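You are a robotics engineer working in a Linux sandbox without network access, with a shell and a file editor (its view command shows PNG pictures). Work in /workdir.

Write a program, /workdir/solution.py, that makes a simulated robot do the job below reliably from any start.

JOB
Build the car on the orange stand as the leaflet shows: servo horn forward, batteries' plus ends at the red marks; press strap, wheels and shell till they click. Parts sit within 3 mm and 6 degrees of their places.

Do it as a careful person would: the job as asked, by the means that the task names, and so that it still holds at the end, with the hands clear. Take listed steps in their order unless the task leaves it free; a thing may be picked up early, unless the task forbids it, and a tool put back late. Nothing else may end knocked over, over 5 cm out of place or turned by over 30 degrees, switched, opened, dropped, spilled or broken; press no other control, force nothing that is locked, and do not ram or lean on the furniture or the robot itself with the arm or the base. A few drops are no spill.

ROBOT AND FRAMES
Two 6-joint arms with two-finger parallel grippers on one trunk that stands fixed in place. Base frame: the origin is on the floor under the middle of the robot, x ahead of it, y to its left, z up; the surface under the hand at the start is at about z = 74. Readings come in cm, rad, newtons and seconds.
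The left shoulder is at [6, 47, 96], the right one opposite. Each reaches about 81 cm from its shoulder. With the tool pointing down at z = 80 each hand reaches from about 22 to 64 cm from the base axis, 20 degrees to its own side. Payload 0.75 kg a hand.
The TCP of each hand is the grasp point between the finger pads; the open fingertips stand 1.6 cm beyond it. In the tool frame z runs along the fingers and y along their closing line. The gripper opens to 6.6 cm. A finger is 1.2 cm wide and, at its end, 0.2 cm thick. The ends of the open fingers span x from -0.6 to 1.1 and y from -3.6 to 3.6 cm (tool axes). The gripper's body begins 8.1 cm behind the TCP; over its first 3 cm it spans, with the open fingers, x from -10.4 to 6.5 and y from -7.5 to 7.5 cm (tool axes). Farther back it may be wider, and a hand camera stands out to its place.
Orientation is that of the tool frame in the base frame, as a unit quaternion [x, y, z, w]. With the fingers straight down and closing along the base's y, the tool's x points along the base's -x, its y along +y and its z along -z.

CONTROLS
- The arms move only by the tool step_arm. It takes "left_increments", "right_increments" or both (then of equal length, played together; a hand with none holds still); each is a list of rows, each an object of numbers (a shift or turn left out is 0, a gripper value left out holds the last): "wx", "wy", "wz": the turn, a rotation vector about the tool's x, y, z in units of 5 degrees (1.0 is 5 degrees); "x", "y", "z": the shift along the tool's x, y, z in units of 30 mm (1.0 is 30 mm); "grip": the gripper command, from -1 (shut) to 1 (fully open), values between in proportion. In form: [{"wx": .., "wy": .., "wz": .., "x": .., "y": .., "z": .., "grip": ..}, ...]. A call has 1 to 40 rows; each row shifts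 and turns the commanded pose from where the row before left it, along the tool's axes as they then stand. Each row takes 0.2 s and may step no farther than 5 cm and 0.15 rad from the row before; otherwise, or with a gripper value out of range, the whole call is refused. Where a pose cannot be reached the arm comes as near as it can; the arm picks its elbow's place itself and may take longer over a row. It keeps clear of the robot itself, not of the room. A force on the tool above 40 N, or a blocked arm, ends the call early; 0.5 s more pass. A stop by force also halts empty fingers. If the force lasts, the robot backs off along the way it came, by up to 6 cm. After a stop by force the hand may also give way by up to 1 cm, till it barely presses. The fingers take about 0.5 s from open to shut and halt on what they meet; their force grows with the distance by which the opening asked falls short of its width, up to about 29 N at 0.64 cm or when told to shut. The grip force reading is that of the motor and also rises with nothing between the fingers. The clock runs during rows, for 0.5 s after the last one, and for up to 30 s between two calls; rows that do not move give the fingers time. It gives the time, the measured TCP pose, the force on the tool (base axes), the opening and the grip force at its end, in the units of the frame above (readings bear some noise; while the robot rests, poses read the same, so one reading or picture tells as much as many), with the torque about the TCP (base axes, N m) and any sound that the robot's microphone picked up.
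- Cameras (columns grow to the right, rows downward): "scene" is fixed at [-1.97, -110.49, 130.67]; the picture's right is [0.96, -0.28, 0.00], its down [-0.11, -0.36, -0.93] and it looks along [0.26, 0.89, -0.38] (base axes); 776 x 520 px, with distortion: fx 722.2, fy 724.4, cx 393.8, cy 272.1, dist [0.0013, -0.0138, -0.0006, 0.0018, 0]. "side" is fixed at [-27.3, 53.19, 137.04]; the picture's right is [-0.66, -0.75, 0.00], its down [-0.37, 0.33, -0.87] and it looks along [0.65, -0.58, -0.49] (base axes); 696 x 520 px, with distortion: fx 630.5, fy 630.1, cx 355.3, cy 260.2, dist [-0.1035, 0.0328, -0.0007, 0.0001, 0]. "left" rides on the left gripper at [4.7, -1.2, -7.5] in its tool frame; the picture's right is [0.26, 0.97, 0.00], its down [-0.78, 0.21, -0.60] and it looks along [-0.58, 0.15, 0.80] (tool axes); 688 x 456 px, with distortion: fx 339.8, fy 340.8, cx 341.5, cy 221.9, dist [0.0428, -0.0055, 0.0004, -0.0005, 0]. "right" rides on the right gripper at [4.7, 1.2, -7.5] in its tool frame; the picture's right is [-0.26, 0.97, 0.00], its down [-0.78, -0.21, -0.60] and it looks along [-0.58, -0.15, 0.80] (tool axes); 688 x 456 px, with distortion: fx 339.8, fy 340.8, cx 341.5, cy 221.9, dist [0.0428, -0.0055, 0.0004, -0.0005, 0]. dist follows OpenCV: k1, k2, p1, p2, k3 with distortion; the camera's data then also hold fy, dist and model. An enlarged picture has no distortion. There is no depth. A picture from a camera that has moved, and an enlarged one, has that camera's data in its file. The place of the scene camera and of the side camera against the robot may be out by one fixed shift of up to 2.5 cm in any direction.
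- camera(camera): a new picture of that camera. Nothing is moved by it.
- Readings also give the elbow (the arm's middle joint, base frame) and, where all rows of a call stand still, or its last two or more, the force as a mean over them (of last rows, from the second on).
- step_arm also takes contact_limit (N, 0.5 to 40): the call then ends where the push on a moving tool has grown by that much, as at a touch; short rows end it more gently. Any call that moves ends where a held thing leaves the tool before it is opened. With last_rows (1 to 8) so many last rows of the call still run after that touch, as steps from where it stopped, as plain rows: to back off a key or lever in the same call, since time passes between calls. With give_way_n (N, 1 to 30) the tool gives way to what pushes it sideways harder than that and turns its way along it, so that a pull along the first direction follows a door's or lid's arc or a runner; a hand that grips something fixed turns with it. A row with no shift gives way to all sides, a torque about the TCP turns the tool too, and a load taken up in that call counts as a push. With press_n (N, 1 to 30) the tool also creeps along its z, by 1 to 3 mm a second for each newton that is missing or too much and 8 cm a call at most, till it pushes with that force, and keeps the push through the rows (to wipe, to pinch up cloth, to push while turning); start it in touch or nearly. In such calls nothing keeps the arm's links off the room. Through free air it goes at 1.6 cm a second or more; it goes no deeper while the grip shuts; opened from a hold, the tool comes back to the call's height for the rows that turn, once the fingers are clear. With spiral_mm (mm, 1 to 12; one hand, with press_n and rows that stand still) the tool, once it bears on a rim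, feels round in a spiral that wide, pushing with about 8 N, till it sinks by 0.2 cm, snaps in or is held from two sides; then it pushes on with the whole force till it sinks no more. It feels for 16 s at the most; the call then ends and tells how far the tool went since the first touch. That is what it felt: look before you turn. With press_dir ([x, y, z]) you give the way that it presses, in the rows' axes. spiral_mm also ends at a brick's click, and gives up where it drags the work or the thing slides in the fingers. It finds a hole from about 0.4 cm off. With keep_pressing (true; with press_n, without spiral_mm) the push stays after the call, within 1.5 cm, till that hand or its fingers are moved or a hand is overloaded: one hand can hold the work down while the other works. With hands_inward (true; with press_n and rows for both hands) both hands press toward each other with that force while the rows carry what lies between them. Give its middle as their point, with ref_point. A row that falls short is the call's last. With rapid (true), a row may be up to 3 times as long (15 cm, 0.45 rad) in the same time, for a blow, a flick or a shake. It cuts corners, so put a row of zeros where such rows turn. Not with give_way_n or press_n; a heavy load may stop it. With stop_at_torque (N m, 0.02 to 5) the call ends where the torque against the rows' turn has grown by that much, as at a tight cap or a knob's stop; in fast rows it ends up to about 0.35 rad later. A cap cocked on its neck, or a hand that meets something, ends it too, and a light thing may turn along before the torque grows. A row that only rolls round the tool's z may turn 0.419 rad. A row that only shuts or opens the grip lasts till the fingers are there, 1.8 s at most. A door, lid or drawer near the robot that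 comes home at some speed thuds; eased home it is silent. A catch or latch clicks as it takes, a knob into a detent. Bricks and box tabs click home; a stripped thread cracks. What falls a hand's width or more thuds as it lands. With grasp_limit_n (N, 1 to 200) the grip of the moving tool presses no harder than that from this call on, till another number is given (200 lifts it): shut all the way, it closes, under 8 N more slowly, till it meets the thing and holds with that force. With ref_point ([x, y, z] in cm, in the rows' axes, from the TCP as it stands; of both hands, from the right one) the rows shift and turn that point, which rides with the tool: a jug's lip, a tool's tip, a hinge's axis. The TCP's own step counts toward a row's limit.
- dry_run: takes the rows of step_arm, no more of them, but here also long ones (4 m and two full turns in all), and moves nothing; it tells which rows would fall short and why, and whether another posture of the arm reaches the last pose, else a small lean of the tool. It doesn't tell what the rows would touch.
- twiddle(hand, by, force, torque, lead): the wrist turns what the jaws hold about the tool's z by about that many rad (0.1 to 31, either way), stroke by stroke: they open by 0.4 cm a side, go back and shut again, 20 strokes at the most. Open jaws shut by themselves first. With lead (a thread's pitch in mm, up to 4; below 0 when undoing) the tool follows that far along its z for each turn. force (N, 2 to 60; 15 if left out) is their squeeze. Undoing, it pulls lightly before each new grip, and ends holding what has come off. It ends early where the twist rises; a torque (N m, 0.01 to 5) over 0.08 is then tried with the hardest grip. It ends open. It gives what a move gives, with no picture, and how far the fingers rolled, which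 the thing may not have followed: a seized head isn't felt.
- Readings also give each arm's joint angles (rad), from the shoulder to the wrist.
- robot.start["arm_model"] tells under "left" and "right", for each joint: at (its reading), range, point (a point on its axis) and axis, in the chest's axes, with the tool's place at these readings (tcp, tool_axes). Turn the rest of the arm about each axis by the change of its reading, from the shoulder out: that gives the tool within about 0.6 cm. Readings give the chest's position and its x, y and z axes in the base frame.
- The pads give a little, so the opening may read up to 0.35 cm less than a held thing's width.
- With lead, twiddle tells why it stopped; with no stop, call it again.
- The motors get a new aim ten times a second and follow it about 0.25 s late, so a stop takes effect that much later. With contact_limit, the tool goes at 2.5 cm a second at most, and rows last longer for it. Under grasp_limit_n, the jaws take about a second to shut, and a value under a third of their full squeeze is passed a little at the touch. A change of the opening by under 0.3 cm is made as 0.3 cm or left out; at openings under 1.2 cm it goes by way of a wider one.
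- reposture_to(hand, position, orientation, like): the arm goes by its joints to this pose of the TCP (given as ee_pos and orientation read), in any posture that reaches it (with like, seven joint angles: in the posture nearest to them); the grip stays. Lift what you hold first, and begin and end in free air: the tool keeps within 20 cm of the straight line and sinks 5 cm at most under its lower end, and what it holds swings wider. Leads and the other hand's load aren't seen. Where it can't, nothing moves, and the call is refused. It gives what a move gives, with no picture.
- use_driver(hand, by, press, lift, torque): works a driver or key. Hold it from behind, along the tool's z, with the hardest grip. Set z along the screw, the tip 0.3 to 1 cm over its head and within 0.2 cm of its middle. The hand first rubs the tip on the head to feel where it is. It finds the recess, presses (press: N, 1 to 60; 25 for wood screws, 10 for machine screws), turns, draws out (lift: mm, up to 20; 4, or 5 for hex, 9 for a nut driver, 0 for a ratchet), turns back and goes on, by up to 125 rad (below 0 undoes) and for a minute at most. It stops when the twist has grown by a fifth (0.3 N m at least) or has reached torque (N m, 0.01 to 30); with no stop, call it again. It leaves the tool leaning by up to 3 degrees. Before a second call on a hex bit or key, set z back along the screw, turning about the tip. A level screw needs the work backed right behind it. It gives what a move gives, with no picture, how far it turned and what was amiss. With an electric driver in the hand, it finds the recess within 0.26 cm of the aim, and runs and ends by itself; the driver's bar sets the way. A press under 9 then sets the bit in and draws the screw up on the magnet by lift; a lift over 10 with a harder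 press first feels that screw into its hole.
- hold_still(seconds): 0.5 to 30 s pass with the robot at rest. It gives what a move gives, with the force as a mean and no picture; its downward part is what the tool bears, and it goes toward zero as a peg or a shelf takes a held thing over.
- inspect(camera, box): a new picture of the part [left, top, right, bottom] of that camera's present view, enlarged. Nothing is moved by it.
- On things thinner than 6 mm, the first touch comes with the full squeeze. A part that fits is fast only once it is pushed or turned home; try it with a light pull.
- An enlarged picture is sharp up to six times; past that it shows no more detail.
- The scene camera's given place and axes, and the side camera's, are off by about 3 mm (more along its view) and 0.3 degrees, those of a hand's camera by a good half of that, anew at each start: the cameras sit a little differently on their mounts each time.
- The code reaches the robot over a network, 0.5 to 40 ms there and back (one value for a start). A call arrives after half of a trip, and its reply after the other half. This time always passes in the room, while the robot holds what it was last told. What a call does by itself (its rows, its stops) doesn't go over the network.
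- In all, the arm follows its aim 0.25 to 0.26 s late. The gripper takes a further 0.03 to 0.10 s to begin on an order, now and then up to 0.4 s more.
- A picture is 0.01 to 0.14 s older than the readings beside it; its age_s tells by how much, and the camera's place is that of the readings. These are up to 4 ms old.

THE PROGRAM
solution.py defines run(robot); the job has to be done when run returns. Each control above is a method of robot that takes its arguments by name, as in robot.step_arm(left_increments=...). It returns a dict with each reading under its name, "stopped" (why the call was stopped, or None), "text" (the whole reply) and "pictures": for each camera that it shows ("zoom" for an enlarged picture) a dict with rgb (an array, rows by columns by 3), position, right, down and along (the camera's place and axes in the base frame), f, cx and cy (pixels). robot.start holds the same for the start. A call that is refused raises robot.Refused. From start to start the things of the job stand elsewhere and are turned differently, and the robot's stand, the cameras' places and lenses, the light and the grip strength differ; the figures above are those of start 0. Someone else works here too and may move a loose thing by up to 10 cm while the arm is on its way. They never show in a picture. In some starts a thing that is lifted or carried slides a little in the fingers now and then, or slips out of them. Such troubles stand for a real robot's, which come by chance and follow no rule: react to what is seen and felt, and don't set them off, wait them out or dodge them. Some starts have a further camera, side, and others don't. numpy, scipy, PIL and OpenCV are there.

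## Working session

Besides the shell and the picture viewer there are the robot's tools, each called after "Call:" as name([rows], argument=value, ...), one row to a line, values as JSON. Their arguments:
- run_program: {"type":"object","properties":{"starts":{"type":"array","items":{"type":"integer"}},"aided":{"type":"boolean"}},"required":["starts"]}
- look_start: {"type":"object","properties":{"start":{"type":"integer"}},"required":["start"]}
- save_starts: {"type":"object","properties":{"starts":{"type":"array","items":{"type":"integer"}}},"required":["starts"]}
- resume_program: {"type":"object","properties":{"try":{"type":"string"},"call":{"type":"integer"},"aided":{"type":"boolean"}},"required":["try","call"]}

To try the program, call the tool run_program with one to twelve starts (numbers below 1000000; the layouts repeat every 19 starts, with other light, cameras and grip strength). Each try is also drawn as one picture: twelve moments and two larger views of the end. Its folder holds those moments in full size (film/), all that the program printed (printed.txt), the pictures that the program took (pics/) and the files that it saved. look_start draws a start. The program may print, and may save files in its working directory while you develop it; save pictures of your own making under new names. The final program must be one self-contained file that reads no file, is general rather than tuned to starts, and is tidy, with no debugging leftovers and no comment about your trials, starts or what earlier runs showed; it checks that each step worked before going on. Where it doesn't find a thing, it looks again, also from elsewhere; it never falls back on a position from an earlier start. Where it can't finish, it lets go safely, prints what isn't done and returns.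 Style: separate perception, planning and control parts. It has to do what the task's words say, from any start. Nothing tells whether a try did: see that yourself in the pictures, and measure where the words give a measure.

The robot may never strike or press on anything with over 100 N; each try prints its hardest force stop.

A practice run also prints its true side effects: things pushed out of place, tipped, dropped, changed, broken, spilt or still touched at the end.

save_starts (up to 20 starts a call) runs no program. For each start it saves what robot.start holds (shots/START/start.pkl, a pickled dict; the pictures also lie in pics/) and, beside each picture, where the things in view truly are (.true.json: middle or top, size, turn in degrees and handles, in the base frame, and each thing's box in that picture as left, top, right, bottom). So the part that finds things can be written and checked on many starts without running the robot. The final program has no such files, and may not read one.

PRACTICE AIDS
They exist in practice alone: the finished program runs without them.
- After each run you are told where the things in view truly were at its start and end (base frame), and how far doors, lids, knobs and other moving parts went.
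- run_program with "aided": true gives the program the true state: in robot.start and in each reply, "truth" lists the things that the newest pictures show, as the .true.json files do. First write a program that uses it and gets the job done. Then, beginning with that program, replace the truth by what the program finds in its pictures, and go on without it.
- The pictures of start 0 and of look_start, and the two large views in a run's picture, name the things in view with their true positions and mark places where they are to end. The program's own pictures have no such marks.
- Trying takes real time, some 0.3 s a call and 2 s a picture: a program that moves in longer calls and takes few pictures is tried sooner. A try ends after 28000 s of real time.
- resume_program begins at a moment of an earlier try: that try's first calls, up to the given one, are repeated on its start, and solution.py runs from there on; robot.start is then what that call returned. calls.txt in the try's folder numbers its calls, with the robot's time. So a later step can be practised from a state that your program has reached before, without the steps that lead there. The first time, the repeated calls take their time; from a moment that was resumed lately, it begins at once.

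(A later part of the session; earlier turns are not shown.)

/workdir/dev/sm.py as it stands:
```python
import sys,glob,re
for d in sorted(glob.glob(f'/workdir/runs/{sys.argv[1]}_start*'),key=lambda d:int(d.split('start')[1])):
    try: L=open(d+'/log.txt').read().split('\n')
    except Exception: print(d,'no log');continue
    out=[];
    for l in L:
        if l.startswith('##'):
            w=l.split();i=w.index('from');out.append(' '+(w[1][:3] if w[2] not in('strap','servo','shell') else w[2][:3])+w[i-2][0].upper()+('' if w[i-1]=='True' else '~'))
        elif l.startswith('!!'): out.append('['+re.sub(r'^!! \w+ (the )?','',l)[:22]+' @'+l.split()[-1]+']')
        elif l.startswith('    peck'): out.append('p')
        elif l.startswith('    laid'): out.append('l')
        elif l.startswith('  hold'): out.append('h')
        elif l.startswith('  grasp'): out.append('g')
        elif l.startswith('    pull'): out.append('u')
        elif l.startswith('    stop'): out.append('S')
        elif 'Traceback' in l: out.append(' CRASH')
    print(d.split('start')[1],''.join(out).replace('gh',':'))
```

View /workdir/runs/044_start153/film.png

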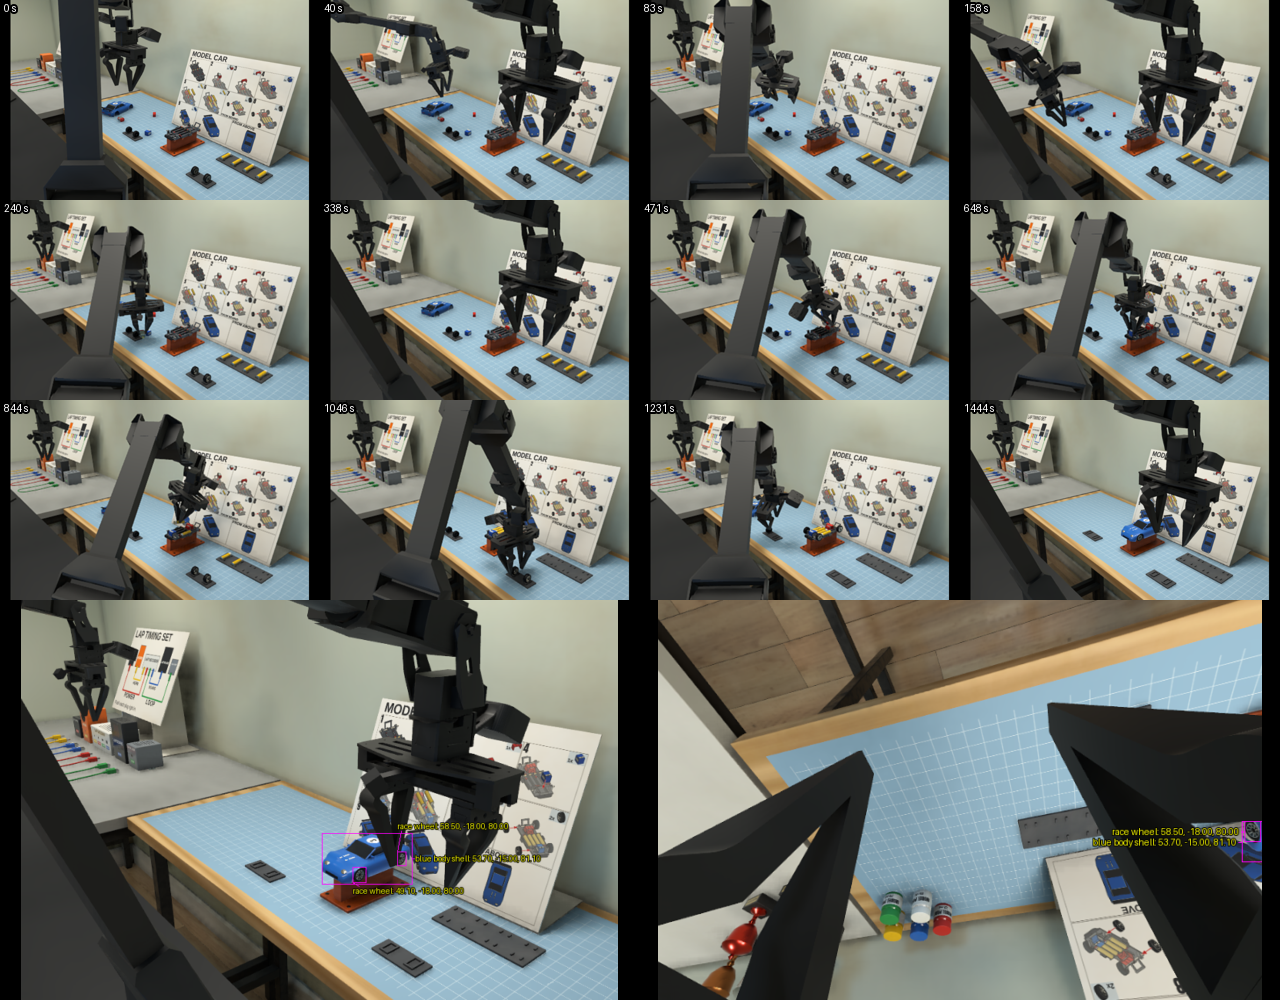

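```bash
cd /workdir; awk '/^## motor strap right/{f=1} /^## steering/{f=0} f' runs/044_start153/log.txt | grep -v "settle\|route" | cut -c1-170 | head -70; echo; awk '/^## rear left/{f=1} /^## front right/{f=0} f' runs/044_start164/log.txt | grep -v "settle\|route" | cut -c1-170
```

```text
## motor strap right True from [39.5   0.   74.64] to [ 56.29 -14.99  80.38] cost 2.80 call 115
   see strap [39.5  -0.17 74.63] yaw -89 up 1.00  1.00 0.88 1.00
  grasp 2.38 2.43 from 4.23 [ 0.12  0.11 -0.03]
  hold [-0.04  0.01 -0.19] [ 0.76 -9.15  0.23] 0.86 0.97 0.96
  stand [-0.01  0.01  0.03] 0.07 0.85
  room 0.17 2.82
    peck [ 0.04 -0.01  0.38] [array([0.1 , 0.13, 0.27]), array([0.1 , 0.01, 0.16])]
    push [-0.02 -0.05  0.25] [-3.5, -3.3, 9.5] 
    press 8 [-0.01 -0.09  0.21] [14.5, 10.7, 12.8] 
    press 11 [-0.01 -0.1   0.2 ] [12.2, 8.2, 14.8] 
    press 14 [-0.02 -0.1   0.21] [17.3, 13.9, 17.3] 
    press 17 [-0.02 -0.12  0.21] [19.2, 16.3, 20.5] 
    press 20 [-0.03 -0.12  0.21] [18.4, 13.7, 23.5] 
    press 24 [-0.03 -0.12  0.21] [19.1, 13.9, 25.4] 
    pull [-0.07 -0.1   0.94]
    peck [ 0.02 -0.04  0.38] [array([0.1 , 0.01, 0.16]), array([0.07, 0.12, 0.26])]
    push [ 0.   -0.07  0.24] [4.8, 2.9, 9.2] 
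    press 8 [ 0.   -0.07  0.2 ] [13.8, 10.5, 13.3] 
    press 11 [ 0.   -0.08  0.19] [1.4, -1.2, 15.3] 
    press 14 [ 0.   -0.09  0.19] [9.0, 7.5, 20.0] 
    press 17 [-0.01 -0.1   0.19] [15.0, 11.0, 20.5] 
    press 20 [-0.03 -0.1   0.21] [15.7, 10.6, 23.3] 
    press 24 [-0.03 -0.1   0.2 ] [13.4, 10.0, 25.6] 
    pull [-0.04 -0.06  1.12]
    peck [0.05 0.03 0.34] [array([0.07, 0.12, 0.26]), array([ 0.14, -0.02,  0.17])]
    push [-0.01 -0.02  0.23] [-0.9, -0.5, 9.9] 
    press 8 [-0.02 -0.05  0.2 ] [4.6, 4.4, 13.3] 
    press 11 [-0.04 -0.07  0.2 ] [14.4, 9.2, 15.2] 
    press 14 [-0.03 -0.09  0.19] [17.6, 13.4, 17.5] 
    press 17 [-0.03 -0.1   0.18] [7.5, 4.7, 18.0] 
    press 20 [-0.04 -0.12  0.18] [24.3, 18.3, 22.5] 
    press 24 [-0.04 -0.13  0.17] [22.6, 17.7, 26.0] 
    pull [-0.01 -0.01  1.26]
    peck [-0.01 -0.03  0.36] [array([ 0.14, -0.02,  0.17]), array([0.09, 0.07, 0.27])]
    push [-0.02 -0.09  0.21] [5.7, 3.7, 9.2] 
    press 8 [-0.03 -0.1   0.17] [15.2, 11.7, 13.3] 
    press 11 [-0.03 -0.1   0.17] [12.9, 9.4, 15.7] 
    press 14 [-0.04 -0.1   0.17] [14.5, 10.5, 17.3] 
    press 17 [-0.04 -0.11  0.17] [11.0, 7.8, 19.7] 
    press 20 [-0.06 -0.14  0.17] [18.0, 14.5, 23.1] 
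    stop stopped in row 4 (right hand): the force on the tool passed its limit at 40 N (the readings are from after the stop); the commanded pose is now the measured one
    press 24 [-0.   -0.04  0.37] [6.4, 6.0, 1.6] 
    pull [0.07 0.05 1.16]
  hold [ 0.07 -0.01  0.1 ] [-0.08  7.35 -0.14] 0.95 0.92 0.95
  stand [-0.    0.02  0.01] -0.04 0.85
  room 0.19 1.73
    peck [ 0.05 -0.07  0.2 ] [array([ 0.1 , -0.02,  0.13]), array([ 0.09, -0.07,  0.17])]
    push [ 0.05 -0.07  0.2 ] [-3.5, -3.7, 9.7] 
    press 8 [ 0.04 -0.08  0.18] [10.5, 7.1, 14.0] 
    press 11 [ 0.02 -0.05  0.09] [-6.4, -3.5, 12.6] snap

## rear left wheel right True from [ 39.97 -32.27  75.63] to [ 53.99 -15.99  80.06] cost 0.40 call 276
   see wheel [ 39.97 -32.26  75.61] yaw -179 up 1.00  0.97 1.00 1.00
   spokes 1.35 4.57 40
  grasp 2.38 2.48 from 4.28 [-0.06  0.01  0.  ]
  hold [ 0.02 -0.   -0.09] [-0.04  0.62 -0.07] 0.98 0.64 0.99
   spokes 1.02 4.73 40
  stand [-0.    0.05 -0.03] -0.03 0.72
  room 0.17 0.34
    peck [ 0.07 -0.56 -0.07] [array([0.18, 0.1 , 0.07]), array([0.08, 0.03, 0.06])]
    push [ 0.07 -0.5  -0.03] [-7.4, -9.8, 1.1] 
    peck [ 0.08 -0.62  0.06] [array([0.08, 0.03, 0.06]), array([-0.03,  0.05,  0.08])]
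    push [ 0.09 -0.58  0.07] [10.5, 0.4, 1.6] 
    peck [ 0.12 -0.62  0.03] [array([-0.03,  0.05,  0.08]), array([0.09, 0.02, 0.07])]
    push [ 0.1  -0.57  0.05] [7.9, 0.5, 2.4] 
    peck [ 0.02 -0.58  0.08] [array([0.09, 0.02, 0.07]), array([0.11, 0.02, 0.05])]
    push [ 0.04 -0.53  0.11] [7.3, -1.2, 2.1] 
  hold [-0.01 -0.    0.17] [ 0.02 -0.05  0.19] 0.98 0.71 0.98
   spokes 1.04 4.73 40
  stand [-0.    0.04 -0.02] -0.09 0.73
  room 0.31 0.34
    peck [-0.03 -0.25  0.  ] [array([ 0.04,  0.03, -0.01]), array([ 0.09, -0.03,  0.13])]
    push [-0.   -0.12  0.05] [6.7, -2.7, -0.3] 
    press 8 [ 0.07 -0.12 -0.01] [8.1, -3.0, 1.2] 
    press 11 [ 0.07 -0.1  -0.  ] [1.4, -9.8, 0.6] 
    press 14 [0.02 0.   0.02] [-0.6, -14.5, 2.8] snap
```

```bash
cd /workdir; awk '/^## battery in bay 3/{f=1} /^## battery in bay 2/{f=0} f' runs/044_start154/log.txt | grep -v "route" | cut -c1-170 | head -70; echo; awk '/^## motor right/{f=1} /^## motor strap/{f=0} f' runs/044_start154/log.txt | grep -v "settle\|route" | cut -c1-170;  awk '/^## motor right/{f=1} /^## motor strap/{f=0} f' runs/044_start153/log.txt | grep -v "settle\|route" | cut -c1-170
```

```text
## battery in bay 3 right True from [ 54.06 -27.98  74.92] to [48.07 -4.33 80.27] cost 3.09 call 299
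   see battery [ 54.11 -28.03  74.92] yaw 0 up 1.00  0.94 0.62 1.00
    settle [-0.1   0.   -0.13]
    settle [-0.03  0.11 -0.03]
    settle [-0.1   0.14 -0.13]
    settle [ 0.19 -0.01  0.  ]
    settle [0.06 0.09 0.04]
    settle [ 0.02  0.15 -0.08]
    settle [-0.07  0.07  0.02]
    settle [-0.12  0.1   0.02]
  grasp 0.98 1.04 from 2.84 [-0.18 -0.47 -0.06]
  hold [ 0.11  0.   -0.44] [-0.26 -6.75  0.85] 0.84 0.51 0.98
  stand [-0.05 -0.01  0.01] 0.06 0.85
  room 0.02 1.34
!! Setback the battery does not go in call 322
  hold [ 0.    0.01 -0.02] [ 0.   -2.84 -1.13] 0.78 0.26 1.00
    settle [-0.04 -0.1   0.02]
    settle [-0.01 -0.11  0.03]
## battery in bay 3 right True from [ 54.11 -28.03  75.42] to [48.05 -4.34 80.28] cost 2.51 call 333
   see battery [ 54.03 -28.22  74.92] yaw 0 up 1.00  0.95 0.64 1.00
    settle [ 0.38 -0.11  0.09]
    settle [ 0.09 -0.05  0.05]
    settle [ 0.09 -0.05  0.03]
  grasp 0.89 1.04 from 1.94 [0.13 0.04 0.05]
  hold [ 0.07  0.   -0.02] [-0.06  0.84  0.25] 0.86 0.32 0.98
  stand [-0.03 -0.01  0.01] 0.01 0.85
  room 0.29 1.98
    settle [-0.01  0.04  0.  ]
    settle [-0.05  0.06  0.  ]
    heel 3 [ 0.09 -0.1   0.05]
    heel 5 [ 0.31 -0.09  0.22]
    laid 0.30 -0.08 0.22
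  stand [-0.    0.01  0.02] 0.07 0.89
  stand [ 0.02 -0.02 -0.  ] 0.04 0.86
  seated battery in bay 3 [-0.09  0.02 -0.09] 0.20 0.84 0.69 0.91 [(-4.3, 79.8, 90), (-7.0, 79.8, 90)]
  seated battery in bay 1 [-0.04 -0.02  0.04] 0.08 0.92 0.55 1.00 [(-4.3, 79.8, 90), (-7.0, 79.8, 90)]

## motor right True from [36.5   3.   74.77] to [52.5  -4.96 80.21] cost 4.69 call 39
   see motor [36.53  2.9  74.77] yaw 89 up 1.00  0.81 0.50 1.00
  grasp 1.86 2.00 from 3.80 [ 0.12 -0.09 -0.04]
  hold [ 0.09 -0.01 -0.03] [0.46 1.47 0.89] 0.85 0.77 0.99
  stand [-0.07 -0.02  0.03] -0.04 0.82
  room 0.25 3.92
    heel 3 [ 0.1  -0.04  0.06]
    heel 5 [ 0.17 -0.12  0.04]
    laid 0.20 -0.12 0.04
    heel 3 [ 0.12 -0.08  0.04]
    heel 5 [ 0.17 -0.08  0.03]
    laid 0.18 -0.08 0.03
  stand [-0.05 -0.05 -0.02] -0.07 0.89
  stand [-0.02 -0.   -0.04] 0.10 0.86
  seated motor [0.04 0.05 0.14] 0.39 0.79 0.67 0.99 [(-4.9, 80.2, 7)]
## motor right True from [52.29 -4.94 80.15] to [52.44 -4.99 80.2 ] cost 5.63 call 76
   see motor [52.3  -4.98 80.18] yaw 1 up 0.98  0.84 0.70 1.00
  grasp 1.86 2.00 from 3.80 [ 0.09 -0.09 -0.06]
  hold [ 0.02  0.   -0.04] [2.23 1.06 1.3 ] 0.84 0.76 0.99
  stand [-0.04  0.01  0.03] -0.01 0.83
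  room 0.24 4.64
    heel 3 [ 0.07 -0.06  0.03]
    heel 5 [ 0.22 -0.08 -0.04]
    laid 0.21 -0.08 -0.04
  stand [-0.01 -0.04 -0.01] -0.08 0.89
  stand [ 0.01  0.01 -0.03] 0.07 0.86
  seated motor [0.06 0.02 0.01] 0.14 0.86 0.70 1.00 [(-5.0, 80.0, 0)]
## motor right True from [39.5   0.   74.77] to [ 56.46 -14.99  80.2 ] cost 2.69 call 40
   see motor [39.47 -0.16 74.77] yaw 89 up 1.00  0.79 0.68 1.00
  grasp 1.85 2.00 from 3.80 [ 0.09  0.06 -0.02]
  hold [ 0.1   0.01 -0.05] [-0.37 -0.41  0.14] 0.73 0.81 1.00
  stand [-0.06  0.02  0.03] -0.09 0.84
  room 0.25 1.63
    heel 3 [ 0.04 -0.04  0.12]
    heel 5 [ 0.14 -0.03  0.13]
    laid 0.17 -0.04 0.14
  stand [-0.02 -0.    0.01] -0.07 0.85
  stand [-0.02  0.01 -0.06] 0.09 0.88
  seated motor [-0.01  0.04  0.12] 0.34 0.76 0.69 1.00 [(-14.9, 80.2, 7)]
## motor right True from [ 56.22 -14.94  80.12] to [ 56.42 -14.98  80.2 ] cost 2.67 call 66
   see motor [ 56.21 -14.96  80.14] yaw 0 up 0.99  0.80 0.72 1.00
  grasp 1.87 2.00 from 3.80 [ 0.09 -0.02 -0.08]
  hold [ 0.13  0.01 -0.17] [ 0.   -0.79  0.19] 0.75 0.79 1.00
  stand [-0.04  0.01  0.01] -0.17 0.83
  room 0.18 1.66
    heel 3 [ 0.21 -0.04  0.09]
    heel 5 [ 0.23 -0.03  0.09]
    laid 0.21 -0.04 0.08
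  stand [ 0.01 -0.01  0.02] -0.02 0.86
  stand [-0.02 -0.   -0.05] 0.01 0.87
  seated motor [-0.03  0.02  0.01] 0.09 0.83 0.76 1.00 [(-15.0, 80.0, 0)]
```

Call:
run_program(starts=[155,156,157,158], aided=true)

```text
start 155: the program ran to its end; ended at 1008 s after 548 calls; force stops 0; side effects: none; picture: runs/045_start155/film.png
truly, at the start (base frame, cm): club motor middle [42.9, 0.6, 74.8], turned -5.0 degrees; steering servo middle [33.8, 1.3, 74.9], turned -98.0 degrees; race battery middle [43.5, -24.6, 74.9], turned 90.0 degrees; race battery middle [43.5, -28.8, 74.9], turned 90.0 degrees; race battery middle [43.5, -33.0, 74.9], turned 90.0 degrees; race battery middle [43.5, -37.2, 74.9], turned 90.0 degrees; motor strap middle [28.1, 18.6, 74.6], turned 37.0 degrees; race wheel middle [29.5, -24.7, 75.6], turned 0.0 degrees; race wheel middle [29.5, -29.3, 75.6], turned 0.0 degrees; race wheel middle [29.5, 9.3, 75.6], turned 180.0 degrees; race wheel middle [29.5, 4.7, 75.6], turned 180.0 degrees; blue body shell middle [47.8, 21.5, 75.9], turned -73.0 degrees; model car leaflet middle [55.8, -8.1, 88.3], turned -87.0 degrees
truly, at the end (base frame, cm): club motor middle [42.2, -10.0, 80.0], turned 180.0 degrees; steering servo middle [34.0, -10.0, 80.2], turned 90.0 degrees; race battery middle [37.7, -10.7, 79.8], turned 90.0 degrees; race battery middle [37.7, -7.9, 79.8], turned 90.0 degrees; race battery middle [37.8, -9.4, 79.8], turned -90.0 degrees; race battery middle [37.8, -12.1, 79.8], turned -90.0 degrees; motor strap middle [41.8, -10.0, 80.4], turned -89.0 degrees; race wheel middle [34.1, -13.0, 80.0], turned 0.0 degrees; race wheel middle [43.5, -13.0, 80.0], turned 0.0 degrees; race wheel middle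 [43.5, -7.0, 80.0], turned -180.0 degrees; race wheel middle [34.1, -7.0, 80.0], turned 180.0 degrees; blue body shell middle [38.7, -10.0, 81.1], turned 90.0 degrees; white paint pot middle [53.8, -57.8, 76.2], turned -87.0 degrees; green paint pot middle [53.0, -63.0, 76.2], turned -85.0 degrees; red paint pot middle [58.5, -55.5, 76.2], turned -110.0 degrees; blue paint pot middle [59.2, -60.0, 76.2], turned -115.0 degrees
The car is built.
time 708 sim 1008.4 moves 15 setbacks 1 MB 235

start 156: the program ran to its end; ended at 1223 s after 649 calls; force stops 0; side effects: none; picture: runs/045_start156/film.png
truly, at the start (base frame, cm): club motor middle [27.8, 23.4, 74.8], turned -47.0 degrees; steering servo middle [39.9, 9.2, 74.9], turned -14.0 degrees; race battery middle [43.5, -19.6, 74.9], turned 90.0 degrees; race battery middle [43.5, -23.8, 74.9], turned 90.0 degrees; race battery middle [43.5, -28.0, 74.9], turned 90.0 degrees; race battery middle [43.5, -32.2, 74.9], turned 90.0 degrees; motor strap middle [26.9, -1.1, 74.6], turned -51.0 degrees; race wheel middle [29.5, -19.7, 75.6], turned 0.0 degrees; race wheel middle [29.5, -24.3, 75.6], turned 0.0 degrees; race wheel middle [29.5, 14.3, 75.6], turned 180.0 degrees; race wheel middle [29.5, 9.7, 75.6], turned 180.0 degrees; blue body shell middle [46.4, 27.0, 75.9], turned 107.0 degrees; model car leaflet middle [55.8, -5.7, 88.3], turned -91.0 degrees
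truly, at the end (base frame, cm): club motor middle [42.2, -5.0, 80.0], turned -180.0 degrees; steering servo middle [34.0, -5.0, 80.2], turned 90.0 degrees; race battery middle [37.7, -4.4, 79.8], turned -90.0 degrees; race battery middle [37.7, -3.0, 79.8], turned 90.0 degrees; race battery middle [37.7, -5.6, 79.8], turned 90.0 degrees; race battery middle [37.8, -7.0, 79.8], turned -90.0 degrees; motor strap middle [41.8, -5.0, 80.4], turned 90.0 degrees; race wheel middle [34.1, -8.0, 80.0], turned 0.0 degrees; race wheel middle [43.5, -8.0, 80.0], turned 0.0 degrees; race wheel middle [43.5, -2.0, 80.0], turned 180.0 degrees; race wheel middle [34.1, -2.0, 80.0], turned 180.0 degrees; blue body shell middle [38.7, -5.0, 81.1], turned 90.0 degrees; white paint pot middle [53.8, -52.8, 76.2], turned -87.0 degrees; green paint pot middle [53.0, -58.0, 76.2], turned -85.0 degrees; junior prize cup middle [46.5, -72.5, 78.9], turned -81.0 degrees; red paint pot middle [58.5, -50.5, 76.2], turned -110.0 degrees
The car is built.
time 799 sim 1223.3 moves 15 setbacks 1 MB 277

start 157: the program ran to its end; ended at 1049 s after 576 calls; force stops 0; side effects: none; picture: runs/045_start157/film.png
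truly, at the start (base frame, cm): club motor middle [47.8, 3.7, 74.8], turned 58.0 degrees; steering servo middle [45.1, -3.1, 74.9], turned 113.0 degrees; race battery middle [48.5, -29.6, 74.9], turned 90.0 degrees; race battery middle [48.5, -33.8, 74.9], turned 90.0 degrees; race battery middle [48.5, -38.0, 74.9], turned 90.0 degrees; race battery middle [48.5, -42.2, 74.9], turned 90.0 degrees; motor strap middle [55.8, 9.8, 74.6], turned 117.0 degrees; race wheel middle [34.5, -29.7, 75.6], turned 0.0 degrees; race wheel middle [34.5, -34.3, 75.6], turned 0.0 degrees; race wheel middle [34.5, 4.3, 75.6], turned 180.0 degrees; race wheel middle [34.5, -0.3, 75.6], turned 180.0 degrees; blue body shell middle [46.4, 23.7, 75.9], turned 143.0 degrees; model car leaflet middle [61.5, -15.4, 88.3], turned -90.0 degrees
truly, at the end (base frame, cm): club motor middle [47.2, -15.0, 80.0], turned 180.0 degrees; steering servo middle [39.0, -15.0, 80.2], turned 90.0 degrees; race battery middle [42.7, -14.4, 79.8], turned -90.0 degrees; race battery middle [42.7, -15.7, 79.8], turned 90.0 degrees; race battery middle [42.7, -12.9, 79.8], turned 90.0 degrees; race battery middle [42.8, -17.1, 79.8], turned -90.0 degrees; motor strap middle [46.8, -15.0, 80.4], turned -90.0 degrees; race wheel middle [39.1, -18.0, 80.0], turned 0.0 degrees; race wheel middle [48.5, -18.0, 80.0], turned 0.0 degrees; race wheel middle [48.5, -12.0, 80.0], turned -180.0 degrees; race wheel middle [39.1, -12.0, 80.0], turned 180.0 degrees; blue body shell middle [43.7, -15.0, 81.1], turned 90.0 degrees; white paint pot middle [58.8, -62.8, 76.2], turned -87.0 degrees; green paint pot middle [58.0, -68.0, 76.2], turned -85.0 degrees; red paint pot middle [63.5, -60.5, 76.2], turned -110.0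 degrees
The car is built.
time 733 sim 1048.8 moves 15 setbacks 1 MB 266

start 158: the program ran to its end; ended at 967 s after 564 calls; force stops 0; side effects: none; picture: runs/045_start158/film.png
truly, at the start (base frame, cm): club motor middle [29.3, -9.3, 74.8], turned 150.0 degrees; steering servo middle [36.9, -4.7, 74.9], turned -153.0 degrees; race battery middle [43.5, -29.6, 74.9], turned 90.0 degrees; race battery middle [43.5, -33.8, 74.9], turned 90.0 degrees; race battery middle [43.5, -38.0, 74.9], turned 90.0 degrees; race battery middle [43.5, -42.2, 74.9], turned 90.0 degrees; motor strap middle [45.0, -23.0, 74.6], turned -62.0 degrees; race wheel middle [29.5, -29.7, 75.6], turned 0.0 degrees; race wheel middle [29.5, -34.3, 75.6], turned 0.0 degrees; race wheel middle [29.5, 4.3, 75.6], turned 180.0 degrees; race wheel middle [29.5, -0.3, 75.6], turned 180.0 degrees; blue body shell middle [37.2, 14.9, 75.9], turned -127.0 degrees; model car leaflet middle [55.8, -8.6, 88.3], turned -90.0 degrees; white paint pot middle [53.8, -62.8, 76.2], turned -87.0 degrees; red paint pot middle [58.5, -60.5, 76.2], turned -110.0 degrees; green paint pot middle [53.0, -68.0, 76.2], turned -85.0 degrees
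truly, at the end (base frame, cm): club motor middle [42.2, -15.0, 80.0], turned 180.0 degrees; steering servo middle [34.0, -15.0, 80.2], turned 90.0 degrees; race battery middle [37.8, -12.9, 79.8], turned 90.0 degrees; race battery middle [37.7, -15.7, 79.8], turned 90.0 degrees; race battery middle [37.8, -14.3, 79.8], turned -90.0 degrees; race battery middle [37.8, -17.0, 79.8], turned -89.0 degrees; motor strap middle [41.8, -15.0, 80.4], turned -90.0 degrees; race wheel middle [34.1, -18.0, 80.0], turned 0.0 degrees; race wheel middle [43.5, -18.0, 80.0], turned 0.0 degrees; race wheel middle [43.5, -12.0, 80.0], turned -180.0 degrees; race wheel middle [34.1, -12.0, 80.0], turned 180.0 degrees; blue body shell middle [38.7, -15.0, 81.1], turned 91.0 degrees; white paint pot middle [53.8, -62.8, 76.2], turned -87.0 degrees; red paint pot middle [58.5, -60.5, 76.2], turned -110.0 degrees; green paint pot middle [53.0, -68.0, 76.2], turned -85.0 degrees; blue paint pot middle [59.2, -65.0, 76.2], turned -115.0 degrees
The car is built.
time 626 sim 966.8 moves 14 setbacks 1 MB 265
```

```bash
cd /workdir; python dev/sm.py 045
```

```text
155  motR:l strL~: strR:p serR:ppp batR[battery has moved call @125] batR:l batRg:l batR:l batR:l froR:p reaR:p froR:p reaR:p sheL~: sheR:p
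156  motL~: motR:l strR:p serL:pp batR:l batR:llhl batR:ll batR:l froR:p reaR:pupupp froL:p reaL:pppup sheL~: sheR:S[stopped in row 9 (ri: @465] sheR:p
157  motR[motor is not where it  @17] motR:l strL~: strR:p serR:p batR:l batR:ll batR:l batR:l froR:p reaR:p froR:p reaR:p sheL~: sheR:p
158  motR:l strR:p serR:p batR[battery has moved call @93] batR:l batR:l batR:l batR:l froR:p reaR:p froR:p reaR:p sheL~: sheR:p
```

```bash
cd /workdir; awk '/^## rear left/{f=1} /^## front right/{f=0} f' runs/045_start156/log.txt | grep -v "settle\|route" | cut -c1-130; awk '/^## rear right/{f=1} f' runs/045_start156/log.txt | grep -v "settle\|route" | cut -c1-150
```

```text
## rear left wheel right True from [ 31.98 -24.25  75.63] to [46.   -7.97 80.05] cost 0.34 call 309
   see wheel [ 31.99 -24.29  75.61] yaw -179 up 1.00  0.98 0.98 1.00
   spokes 1.38 4.50 40
  grasp 2.39 2.48 from 4.28 [ 0.13 -0.04 -0.03]
  hold [-0.02  0.   -0.05] [-0.32  0.32 -0.13] 0.98 0.58 1.00
   spokes 1.03 4.68 40
  stand [ 0.01  0.03 -0.01] -0.10 0.76
  room 0.38 0.27
    peck [ 0.08 -0.51  0.01] [array([0.04, 0.02, 0.07]), array([0.01, 0.09, 0.05])]
    push [-0.05 -0.3   0.08] [-17.1, -20.6, -5.6] 
    pull [ 0.04 -0.98  0.12]
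    peck [ 0.06 -0.5  -0.  ] [array([0.01, 0.09, 0.05]), array([-0.12, -0.03, -0.04])]
    push [-0.05 -0.31  0.07] [-10.6, -13.0, -4.9] 
    pull [ 0.08 -1.01  0.04]
    peck [ 0.14 -0.56  0.  ] [array([-0.12, -0.03, -0.04]), array([-0.02,  0.09,  0.04])]
    push [ 0.02 -0.46  0.05] [-13.1, -17.6, -2.6] 
    peck [-0.04 -0.16  0.03] [array([-0.02,  0.09,  0.04]), array([-0.02,  0.01,  0.1 ])]
    push [-0.03 -0.09  0.07] [-11.5, -18.1, -3.6] 
    press 8 [-0.02 -0.08  0.06] [-5.6, -15.1, -1.1] 
    press 11 [-0.05  0.01  0.01] [-14.0, -26.6, -4.9] snap
## rear right wheel left True from [31.96 14.3  75.63] to [46.01 -2.01 80.04] cost 2.59 call 383
   see wheel [31.97 14.33 75.62] yaw 0 up 1.00  0.95 0.96 1.00
  grasp 2.39 2.48 from 4.28 [-0.06  0.09  0.05]
  hold [-0.09  0.01  0.18] [ 0.11  0.42 -0.17] 0.92 0.75 1.00
   spokes -0.26 -2.03 40
  stand [-0.01  0.03  0.01] 0.20 0.87
  room 0.49 2.04
    peck [ 0.07  0.52 -0.06] [array([-0.03,  0.03, -0.03]), array([0.03, 0.04, 0.01])]
    push [-0.05  0.34  0.03] [-12.4, 16.5, -4.5] 
    peck [ 0.08  0.52 -0.09] [array([0.03, 0.04, 0.01]), array([ 0.07,  0.04, -0.01])]
    push [-0.04  0.33  0.03] [-14.5, 20.9, -5.9] 
    peck [ 0.09  0.53 -0.09] [array([ 0.07,  0.04, -0.01]), array([ 0.07, -0.01, -0.03])]
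    push [ 0.04  0.47 -0.08] [-4.1, 8.3, -0.7] 
    pull [0.06 0.97 0.12]
    peck [-0.    0.16 -0.04] [array([ 0.07, -0.01, -0.03]), array([-0.05,  0.06,  0.01])]
    push [ 0.01  0.13 -0.01] [-12.6, 20.5, -3.9] 
    press 8 [ 0.01  0.11 -0.01] [-5.2, 13.4, -0.9] 
    press 11 [-0.04  0.04 -0.01] [-2.3, 13.9, -1.2] snap
## body shell left False from [48.85 26.96 74.  ] to [29.5 -0.5 74. ] cost 2.94 call 427
   see shell [48.86 26.94 74.  ] yaw 17 up 1.00  0.97 0.63 0.54
  grasp 4.50 4.63 from 6.43 [-0.04  0.08 -0.06]
  hold [-0.02 -0.02 -0.02] [ 0.38 -0.01  0.09] 0.92 0.52 0.48
## body shell right True from [29.5 -0.5 74. ] to [41.2  -4.99 79.22] cost 0.86 call 447
   see shell [29.64 -0.6  73.99] yaw -90 up 1.00  0.94 0.73 0.65
  grasp 4.50 4.63 from 6.43 [ 0.01 -0.03  0.03]
  hold [ 0.02 -0.02  0.54] [-0.03  0.6   0.33] 0.93 0.71 0.60
  stand [0. 0. 0.] 0.04 0.00
  room 1.53 0.33
    stop stopped in row 9 (right hand): the held thing left the tool; the commanded pose is now the measured one
!! Interrupted stopped in row 9 (right hand): the held thing left the tool; the commanded pose is now the measured one call 465
 search ['shell'] [41.12 -5.15] right True
   askew shell None [([38.7, -5.0, 81.2], 0, 89.0)]
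 search ['shell'] [34. -2.] right True
   askew shell [41.21 -4.95 79.23] yaw 0 up 1.00  0.94 0.73 0.96 [([38.7, -5.0, 81.2], 0, 89.0)]
## body shell right True from [41.21 -4.95 79.23] to [41.2  -4.99 79.22] cost 0.50 call 471
   see shell [41.16 -4.96 79.27] yaw 0 up 1.00  0.93 0.75 0.66
  grasp 4.90 4.63 from 6.43 [ 0.11  0.   -0.01]
  hold [ 0.04  0.01 -0.04] [-0.24  0.04 -0.76] 0.94 0.71 0.61
  stand [0. 0. 0.] 0.04 0.00
  room 1.06 0.27
    peck [-0.    0.01  0.2 ] [array([0.1 , 0.12, 0.09]), array([0.  , 0.05, 0.04])]
    push [-0.01 -0.01  0.1 ] [-7.8, -9.3, 7.0] 
    press 8 [-0.03 -0.01 -0.02] [-3.1, -3.0, 13.6] snap
```

Call:
run_program(starts=[159,160,161,163], aided=true)

```text
start 159: the program ran to its end; ended at 822 s after 457 calls; force stops 0; side effects: none; picture: runs/046_start159/film.png
truly, at the start (base frame, cm): club motor middle [23.9, -11.8, 74.8], turned -146.0 degrees; steering servo middle [29.4, 5.4, 74.9], turned -39.0 degrees; race battery middle [43.5, -14.6, 74.9], turned 90.0 degrees; race battery middle [43.5, -18.8, 74.9], turned 90.0 degrees; race battery middle [43.5, -23.0, 74.9], turned 90.0 degrees; race battery middle [43.5, -27.2, 74.9], turned 90.0 degrees; motor strap middle [36.5, 10.8, 74.6], turned 52.0 degrees; race wheel middle [29.5, -14.7, 75.6], turned 0.0 degrees; race wheel middle [29.5, -19.3, 75.6], turned 0.0 degrees; race wheel middle [29.5, 19.3, 75.6], turned -180.0 degrees; race wheel middle [29.5, 14.7, 75.6], turned -180.0 degrees; blue body shell middle [52.2, 32.9, 75.9], turned -12.0 degrees; model car leaflet middle [56.0, 0.5, 88.3], turned -90.0 degrees; white paint pot middle [53.8, -47.8, 76.2], turned -87.0 degrees; red paint pot middle [58.5, -45.5, 76.2], turned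 -110.0 degrees
truly, at the end (base frame, cm): club motor middle [42.1, 0.1, 80.0], turned 180.0 degrees; steering servo middle [34.0, 0.0, 80.2], turned 90.0 degrees; race battery middle [37.7, -0.7, 79.8], turned 89.0 degrees; race battery middle [37.7, 2.1, 79.8], turned 90.0 degrees; race battery middle [37.8, 0.7, 79.8], turned -90.0 degrees; race battery middle [37.8, -2.1, 79.8], turned -90.0 degrees; motor strap middle [41.8, 0.0, 80.4], turned 90.0 degrees; race wheel middle [34.1, -3.0, 80.0], turned 0.0 degrees; race wheel middle [43.5, -3.0, 80.0], turned 0.0 degrees; race wheel middle [43.5, 3.0, 80.0], turned -180.0 degrees; race wheel middle [34.1, 3.0, 80.0], turned -180.0 degrees; blue body shell middle [38.7, 0.0, 81.1], turned 90.0 degrees; white paint pot middle [53.8, -47.8, 76.2], turned -87.0 degrees; green paint pot middle [53.0, -53.0, 76.2], turned -85.0 degrees; junior prize cup middle [46.5, -67.5, 78.9], turned -81.0 degrees; red paint pot middle [58.5, -45.5, 76.2], turned -110.0 degrees
The car is built.
time 558 sim 821.9 moves 12 setbacks 0 MB 243

start 160: the program ran to its end; ended at 883 s after 586 calls; force stops 0; side effects: none; picture: runs/046_start160/film.png
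truly, at the start (base frame, cm): club motor middle [41.3, -19.2, 74.8], turned 170.0 degrees; steering servo middle [29.7, -9.3, 74.9], turned -11.0 degrees; race battery middle [48.5, -24.6, 74.9], turned 90.0 degrees; race battery middle [48.5, -28.8, 74.9], turned 90.0 degrees; race battery middle [48.5, -33.0, 74.9], turned 90.0 degrees; race battery middle [48.5, -37.2, 74.9], turned 90.0 degrees; motor strap middle [36.9, 21.2, 74.6], turned -129.0 degrees; race wheel middle [34.5, -24.7, 75.6], turned 0.0 degrees; race wheel middle [34.5, -29.3, 75.6], turned 0.0 degrees; race wheel middle [34.5, 9.3, 75.6], turned 180.0 degrees; race wheel middle [34.5, 4.7, 75.6], turned 180.0 degrees; blue body shell middle [46.8, 25.8, 75.9], turned 30.0 degrees; model car leaflet middle [61.0, -7.1, 88.3], turned -90.0 degrees
truly, at the end (base frame, cm): club motor middle [47.1, -10.0, 80.1], turned -179.0 degrees; steering servo middle [29.7, -9.3, 74.9], turned -11.0 degrees; race battery middle [48.5, -24.6, 74.9], turned 90.0 degrees; race battery middle [48.5, -28.8, 74.9], turned 90.0 degrees; race battery middle [48.5, -33.0, 74.9], turned 90.0 degrees; race battery middle [48.5, -37.2, 74.9], turned 90.0 degrees; motor strap middle [36.9, 21.2, 74.6], turned -129.0 degrees; race wheel middle [34.5, -24.7, 75.6], turned 0.0 degrees; race wheel middle [34.5, -29.3, 75.6], turned 0.0 degrees; race wheel middle [34.5, 9.3, 75.6], turned 180.0 degrees; race wheel middle [34.5, 4.7, 75.6], turned 180.0 degrees; blue body shell middle [46.8, 25.8, 75.9], turned 30.0 degrees; white paint pot middle [58.8, -57.8, 76.2], turned -87.0 degrees; green paint pot middle [58.0, -63.0, 76.2], turned -85.0 degrees; red paint pot middle [63.5, -55.5, 76.2], turned -110.0 degrees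; junior prize cup middle [51.5, -77.5, 78.9], turned -81.0 degrees
Stopped: motor: it does not sit right
Not done: motor, motor strap, steering servo, battery in bay 1, battery in bay 3, battery in bay 2, battery in bay 4, front left wheel, rear left wheel, front right wheel, rear right wheel, body shell
time 558 sim 883.4 moves 14 setbacks 0 MB 235

start 161: the program ran to its end; ended at 857 s after 475 calls; force stops 0; side effects: none; picture: runs/046_start161/film.png
truly, at the start (base frame, cm): club motor middle [43.8, 10.7, 74.8], turned -172.0 degrees; steering servo middle [37.7, 11.9, 74.9], turned 126.0 degrees; race battery middle [43.5, -14.6, 74.9], turned 90.0 degrees; race battery middle [43.5, -18.8, 74.9], turned 90.0 degrees; race battery middle [43.5, -23.0, 74.9], turned 90.0 degrees; race battery middle [43.5, -27.2, 74.9], turned 90.0 degrees; motor strap middle [51.1, 22.4, 74.6], turned 95.0 degrees; race wheel middle [29.5, -14.7, 75.6], turned 0.0 degrees; race wheel middle [29.5, -19.3, 75.6], turned 0.0 degrees; race wheel middle [29.5, 19.3, 75.6], turned 180.0 degrees; race wheel middle [29.5, 14.7, 75.6], turned 180.0 degrees; blue body shell middle [39.6, 30.5, 75.9], turned -150.0 degrees; model car leaflet middle [56.2, -2.2, 88.3], turned -91.0 degrees
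truly, at the end (base frame, cm): club motor middle [42.1, 0.0, 80.0], turned -180.0 degrees; steering servo middle [34.1, 0.0, 80.2], turned 90.0 degrees; race battery middle [37.8, 0.6, 79.8], turned -90.0 degrees; race battery middle [37.7, -0.7, 79.8], turned 90.0 degrees; race battery middle [37.7, 2.1, 79.8], turned 90.0 degrees; race battery middle [37.7, -2.1, 79.8], turned -90.0 degrees; motor strap middle [41.8, 0.0, 80.4], turned 91.0 degrees; race wheel middle [34.1, -3.0, 80.0], turned 0.0 degrees; race wheel middle [43.5, -3.0, 80.0], turned 0.0 degrees; race wheel middle [43.5, 3.0, 80.0], turned 180.0 degrees; race wheel middle [34.1, 3.0, 80.0], turned 180.0 degrees; blue body shell middle [38.7, 0.0, 81.1], turned 90.0 degrees; white paint pot middle [53.8, -47.8, 76.2], turned -87.0 degrees; green paint pot middle [53.0, -53.0, 76.2], turned -85.0 degrees; junior prize cup middle [46.5, -67.5, 78.9], turned -81.0 degrees; red paint pot middle [58.5, -45.5, 76.2], turned -110.0 degrees
The car is built.
time 590 sim 856.8 moves 12 setbacks 0 MB 267

start 163: the program ran to its end; ended at 927 s after 536 calls; force stops 0; side effects: none; picture: runs/046_start163/film.png
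truly, at the start (base frame, cm): club motor middle [30.6, -9.4, 74.8], turned 179.0 degrees; steering servo middle [43.3, -3.6, 74.9], turned 54.0 degrees; race battery middle [43.5, -29.6, 74.9], turned 90.0 degrees; race battery middle [43.5, -33.8, 74.9], turned 90.0 degrees; race battery middle [43.5, -38.0, 74.9], turned 90.0 degrees; race battery middle [43.5, -42.2, 74.9], turned 90.0 degrees; motor strap middle [35.3, -27.1, 74.6], turned -175.0 degrees; race wheel middle [29.5, -29.7, 75.6], turned 0.0 degrees; race wheel middle [29.5, -34.3, 75.6], turned 0.0 degrees; race wheel middle [29.5, 4.3, 75.6], turned 180.0 degrees; race wheel middle [29.5, -0.3, 75.6], turned 180.0 degrees; blue body shell middle [38.1, 15.8, 75.9], turned -31.0 degrees; model car leaflet middle [56.4, -15.0, 88.3], turned -90.0 degrees; white paint pot middle [53.8, -62.8, 76.2], turned -87.0 degrees; red paint pot middle [58.5, -60.5, 76.2], turned -110.0 degrees; green paint pot middle [53.0, -68.0, 76.2], turned -85.0 degrees
truly, at the end (base frame, cm): club motor middle [42.2, -15.0, 80.0], turned 180.0 degrees; steering servo middle [34.1, -15.0, 80.2], turned 90.0 degrees; race battery middle [37.8, -14.3, 79.8], turned -90.0 degrees; race battery middle [37.7, -12.9, 79.8], turned 89.0 degrees; race battery middle [37.7, -15.6, 79.8], turned 90.0 degrees; race battery middle [37.8, -17.0, 79.8], turned -91.0 degrees; motor strap middle [41.8, -15.0, 80.4], turned 90.0 degrees; race wheel middle [34.1, -18.0, 80.0], turned 0.0 degrees; race wheel middle [43.5, -18.0, 80.0], turned 0.0 degrees; race wheel middle [43.5, -12.0, 80.0], turned 180.0 degrees; race wheel middle [34.1, -12.0, 80.0], turned 180.0 degrees; blue body shell middle [38.7, -15.0, 81.1], turned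 90.0 degrees; white paint pot middle [53.8, -62.8, 76.2], turned -87.0 degrees; red paint pot middle [58.5, -60.5, 76.2], turned -110.0 degrees; green paint pot middle [53.0, -68.0, 76.2], turned -85.0 degrees; blue paint pot middle [59.2, -65.0, 76.2], turned -115.0 degrees
The car is built.
time 615 sim 927.1 moves 14 setbacks 1 MB 252
```

```bash
cd /workdir; python dev/sm.py 046
```

```text
159  motR:l strL:p serL:p batR:l batR:l batR:l batR:l froR:p reaR:p froL:p reaL:pppp sheL:p
160  motR:l motR:l motR:l motR:l motR:l motR:ll motR:l motR:l motR:l motR:l motR:l motR:llhl motR:l motR:llhl
161  motL:l strL:p serL:p batR:l batR:l batR:l batR:l froR:p reaR:p froL:p reaL:pppp sheL:p
163  motR:l strR:p serR:p batR:l batR:l batR:ll batR:l froR:p reaR:p froR:p reaR:p sheL~[shell has moved call 3 @347] sheL~: sheR:p
```

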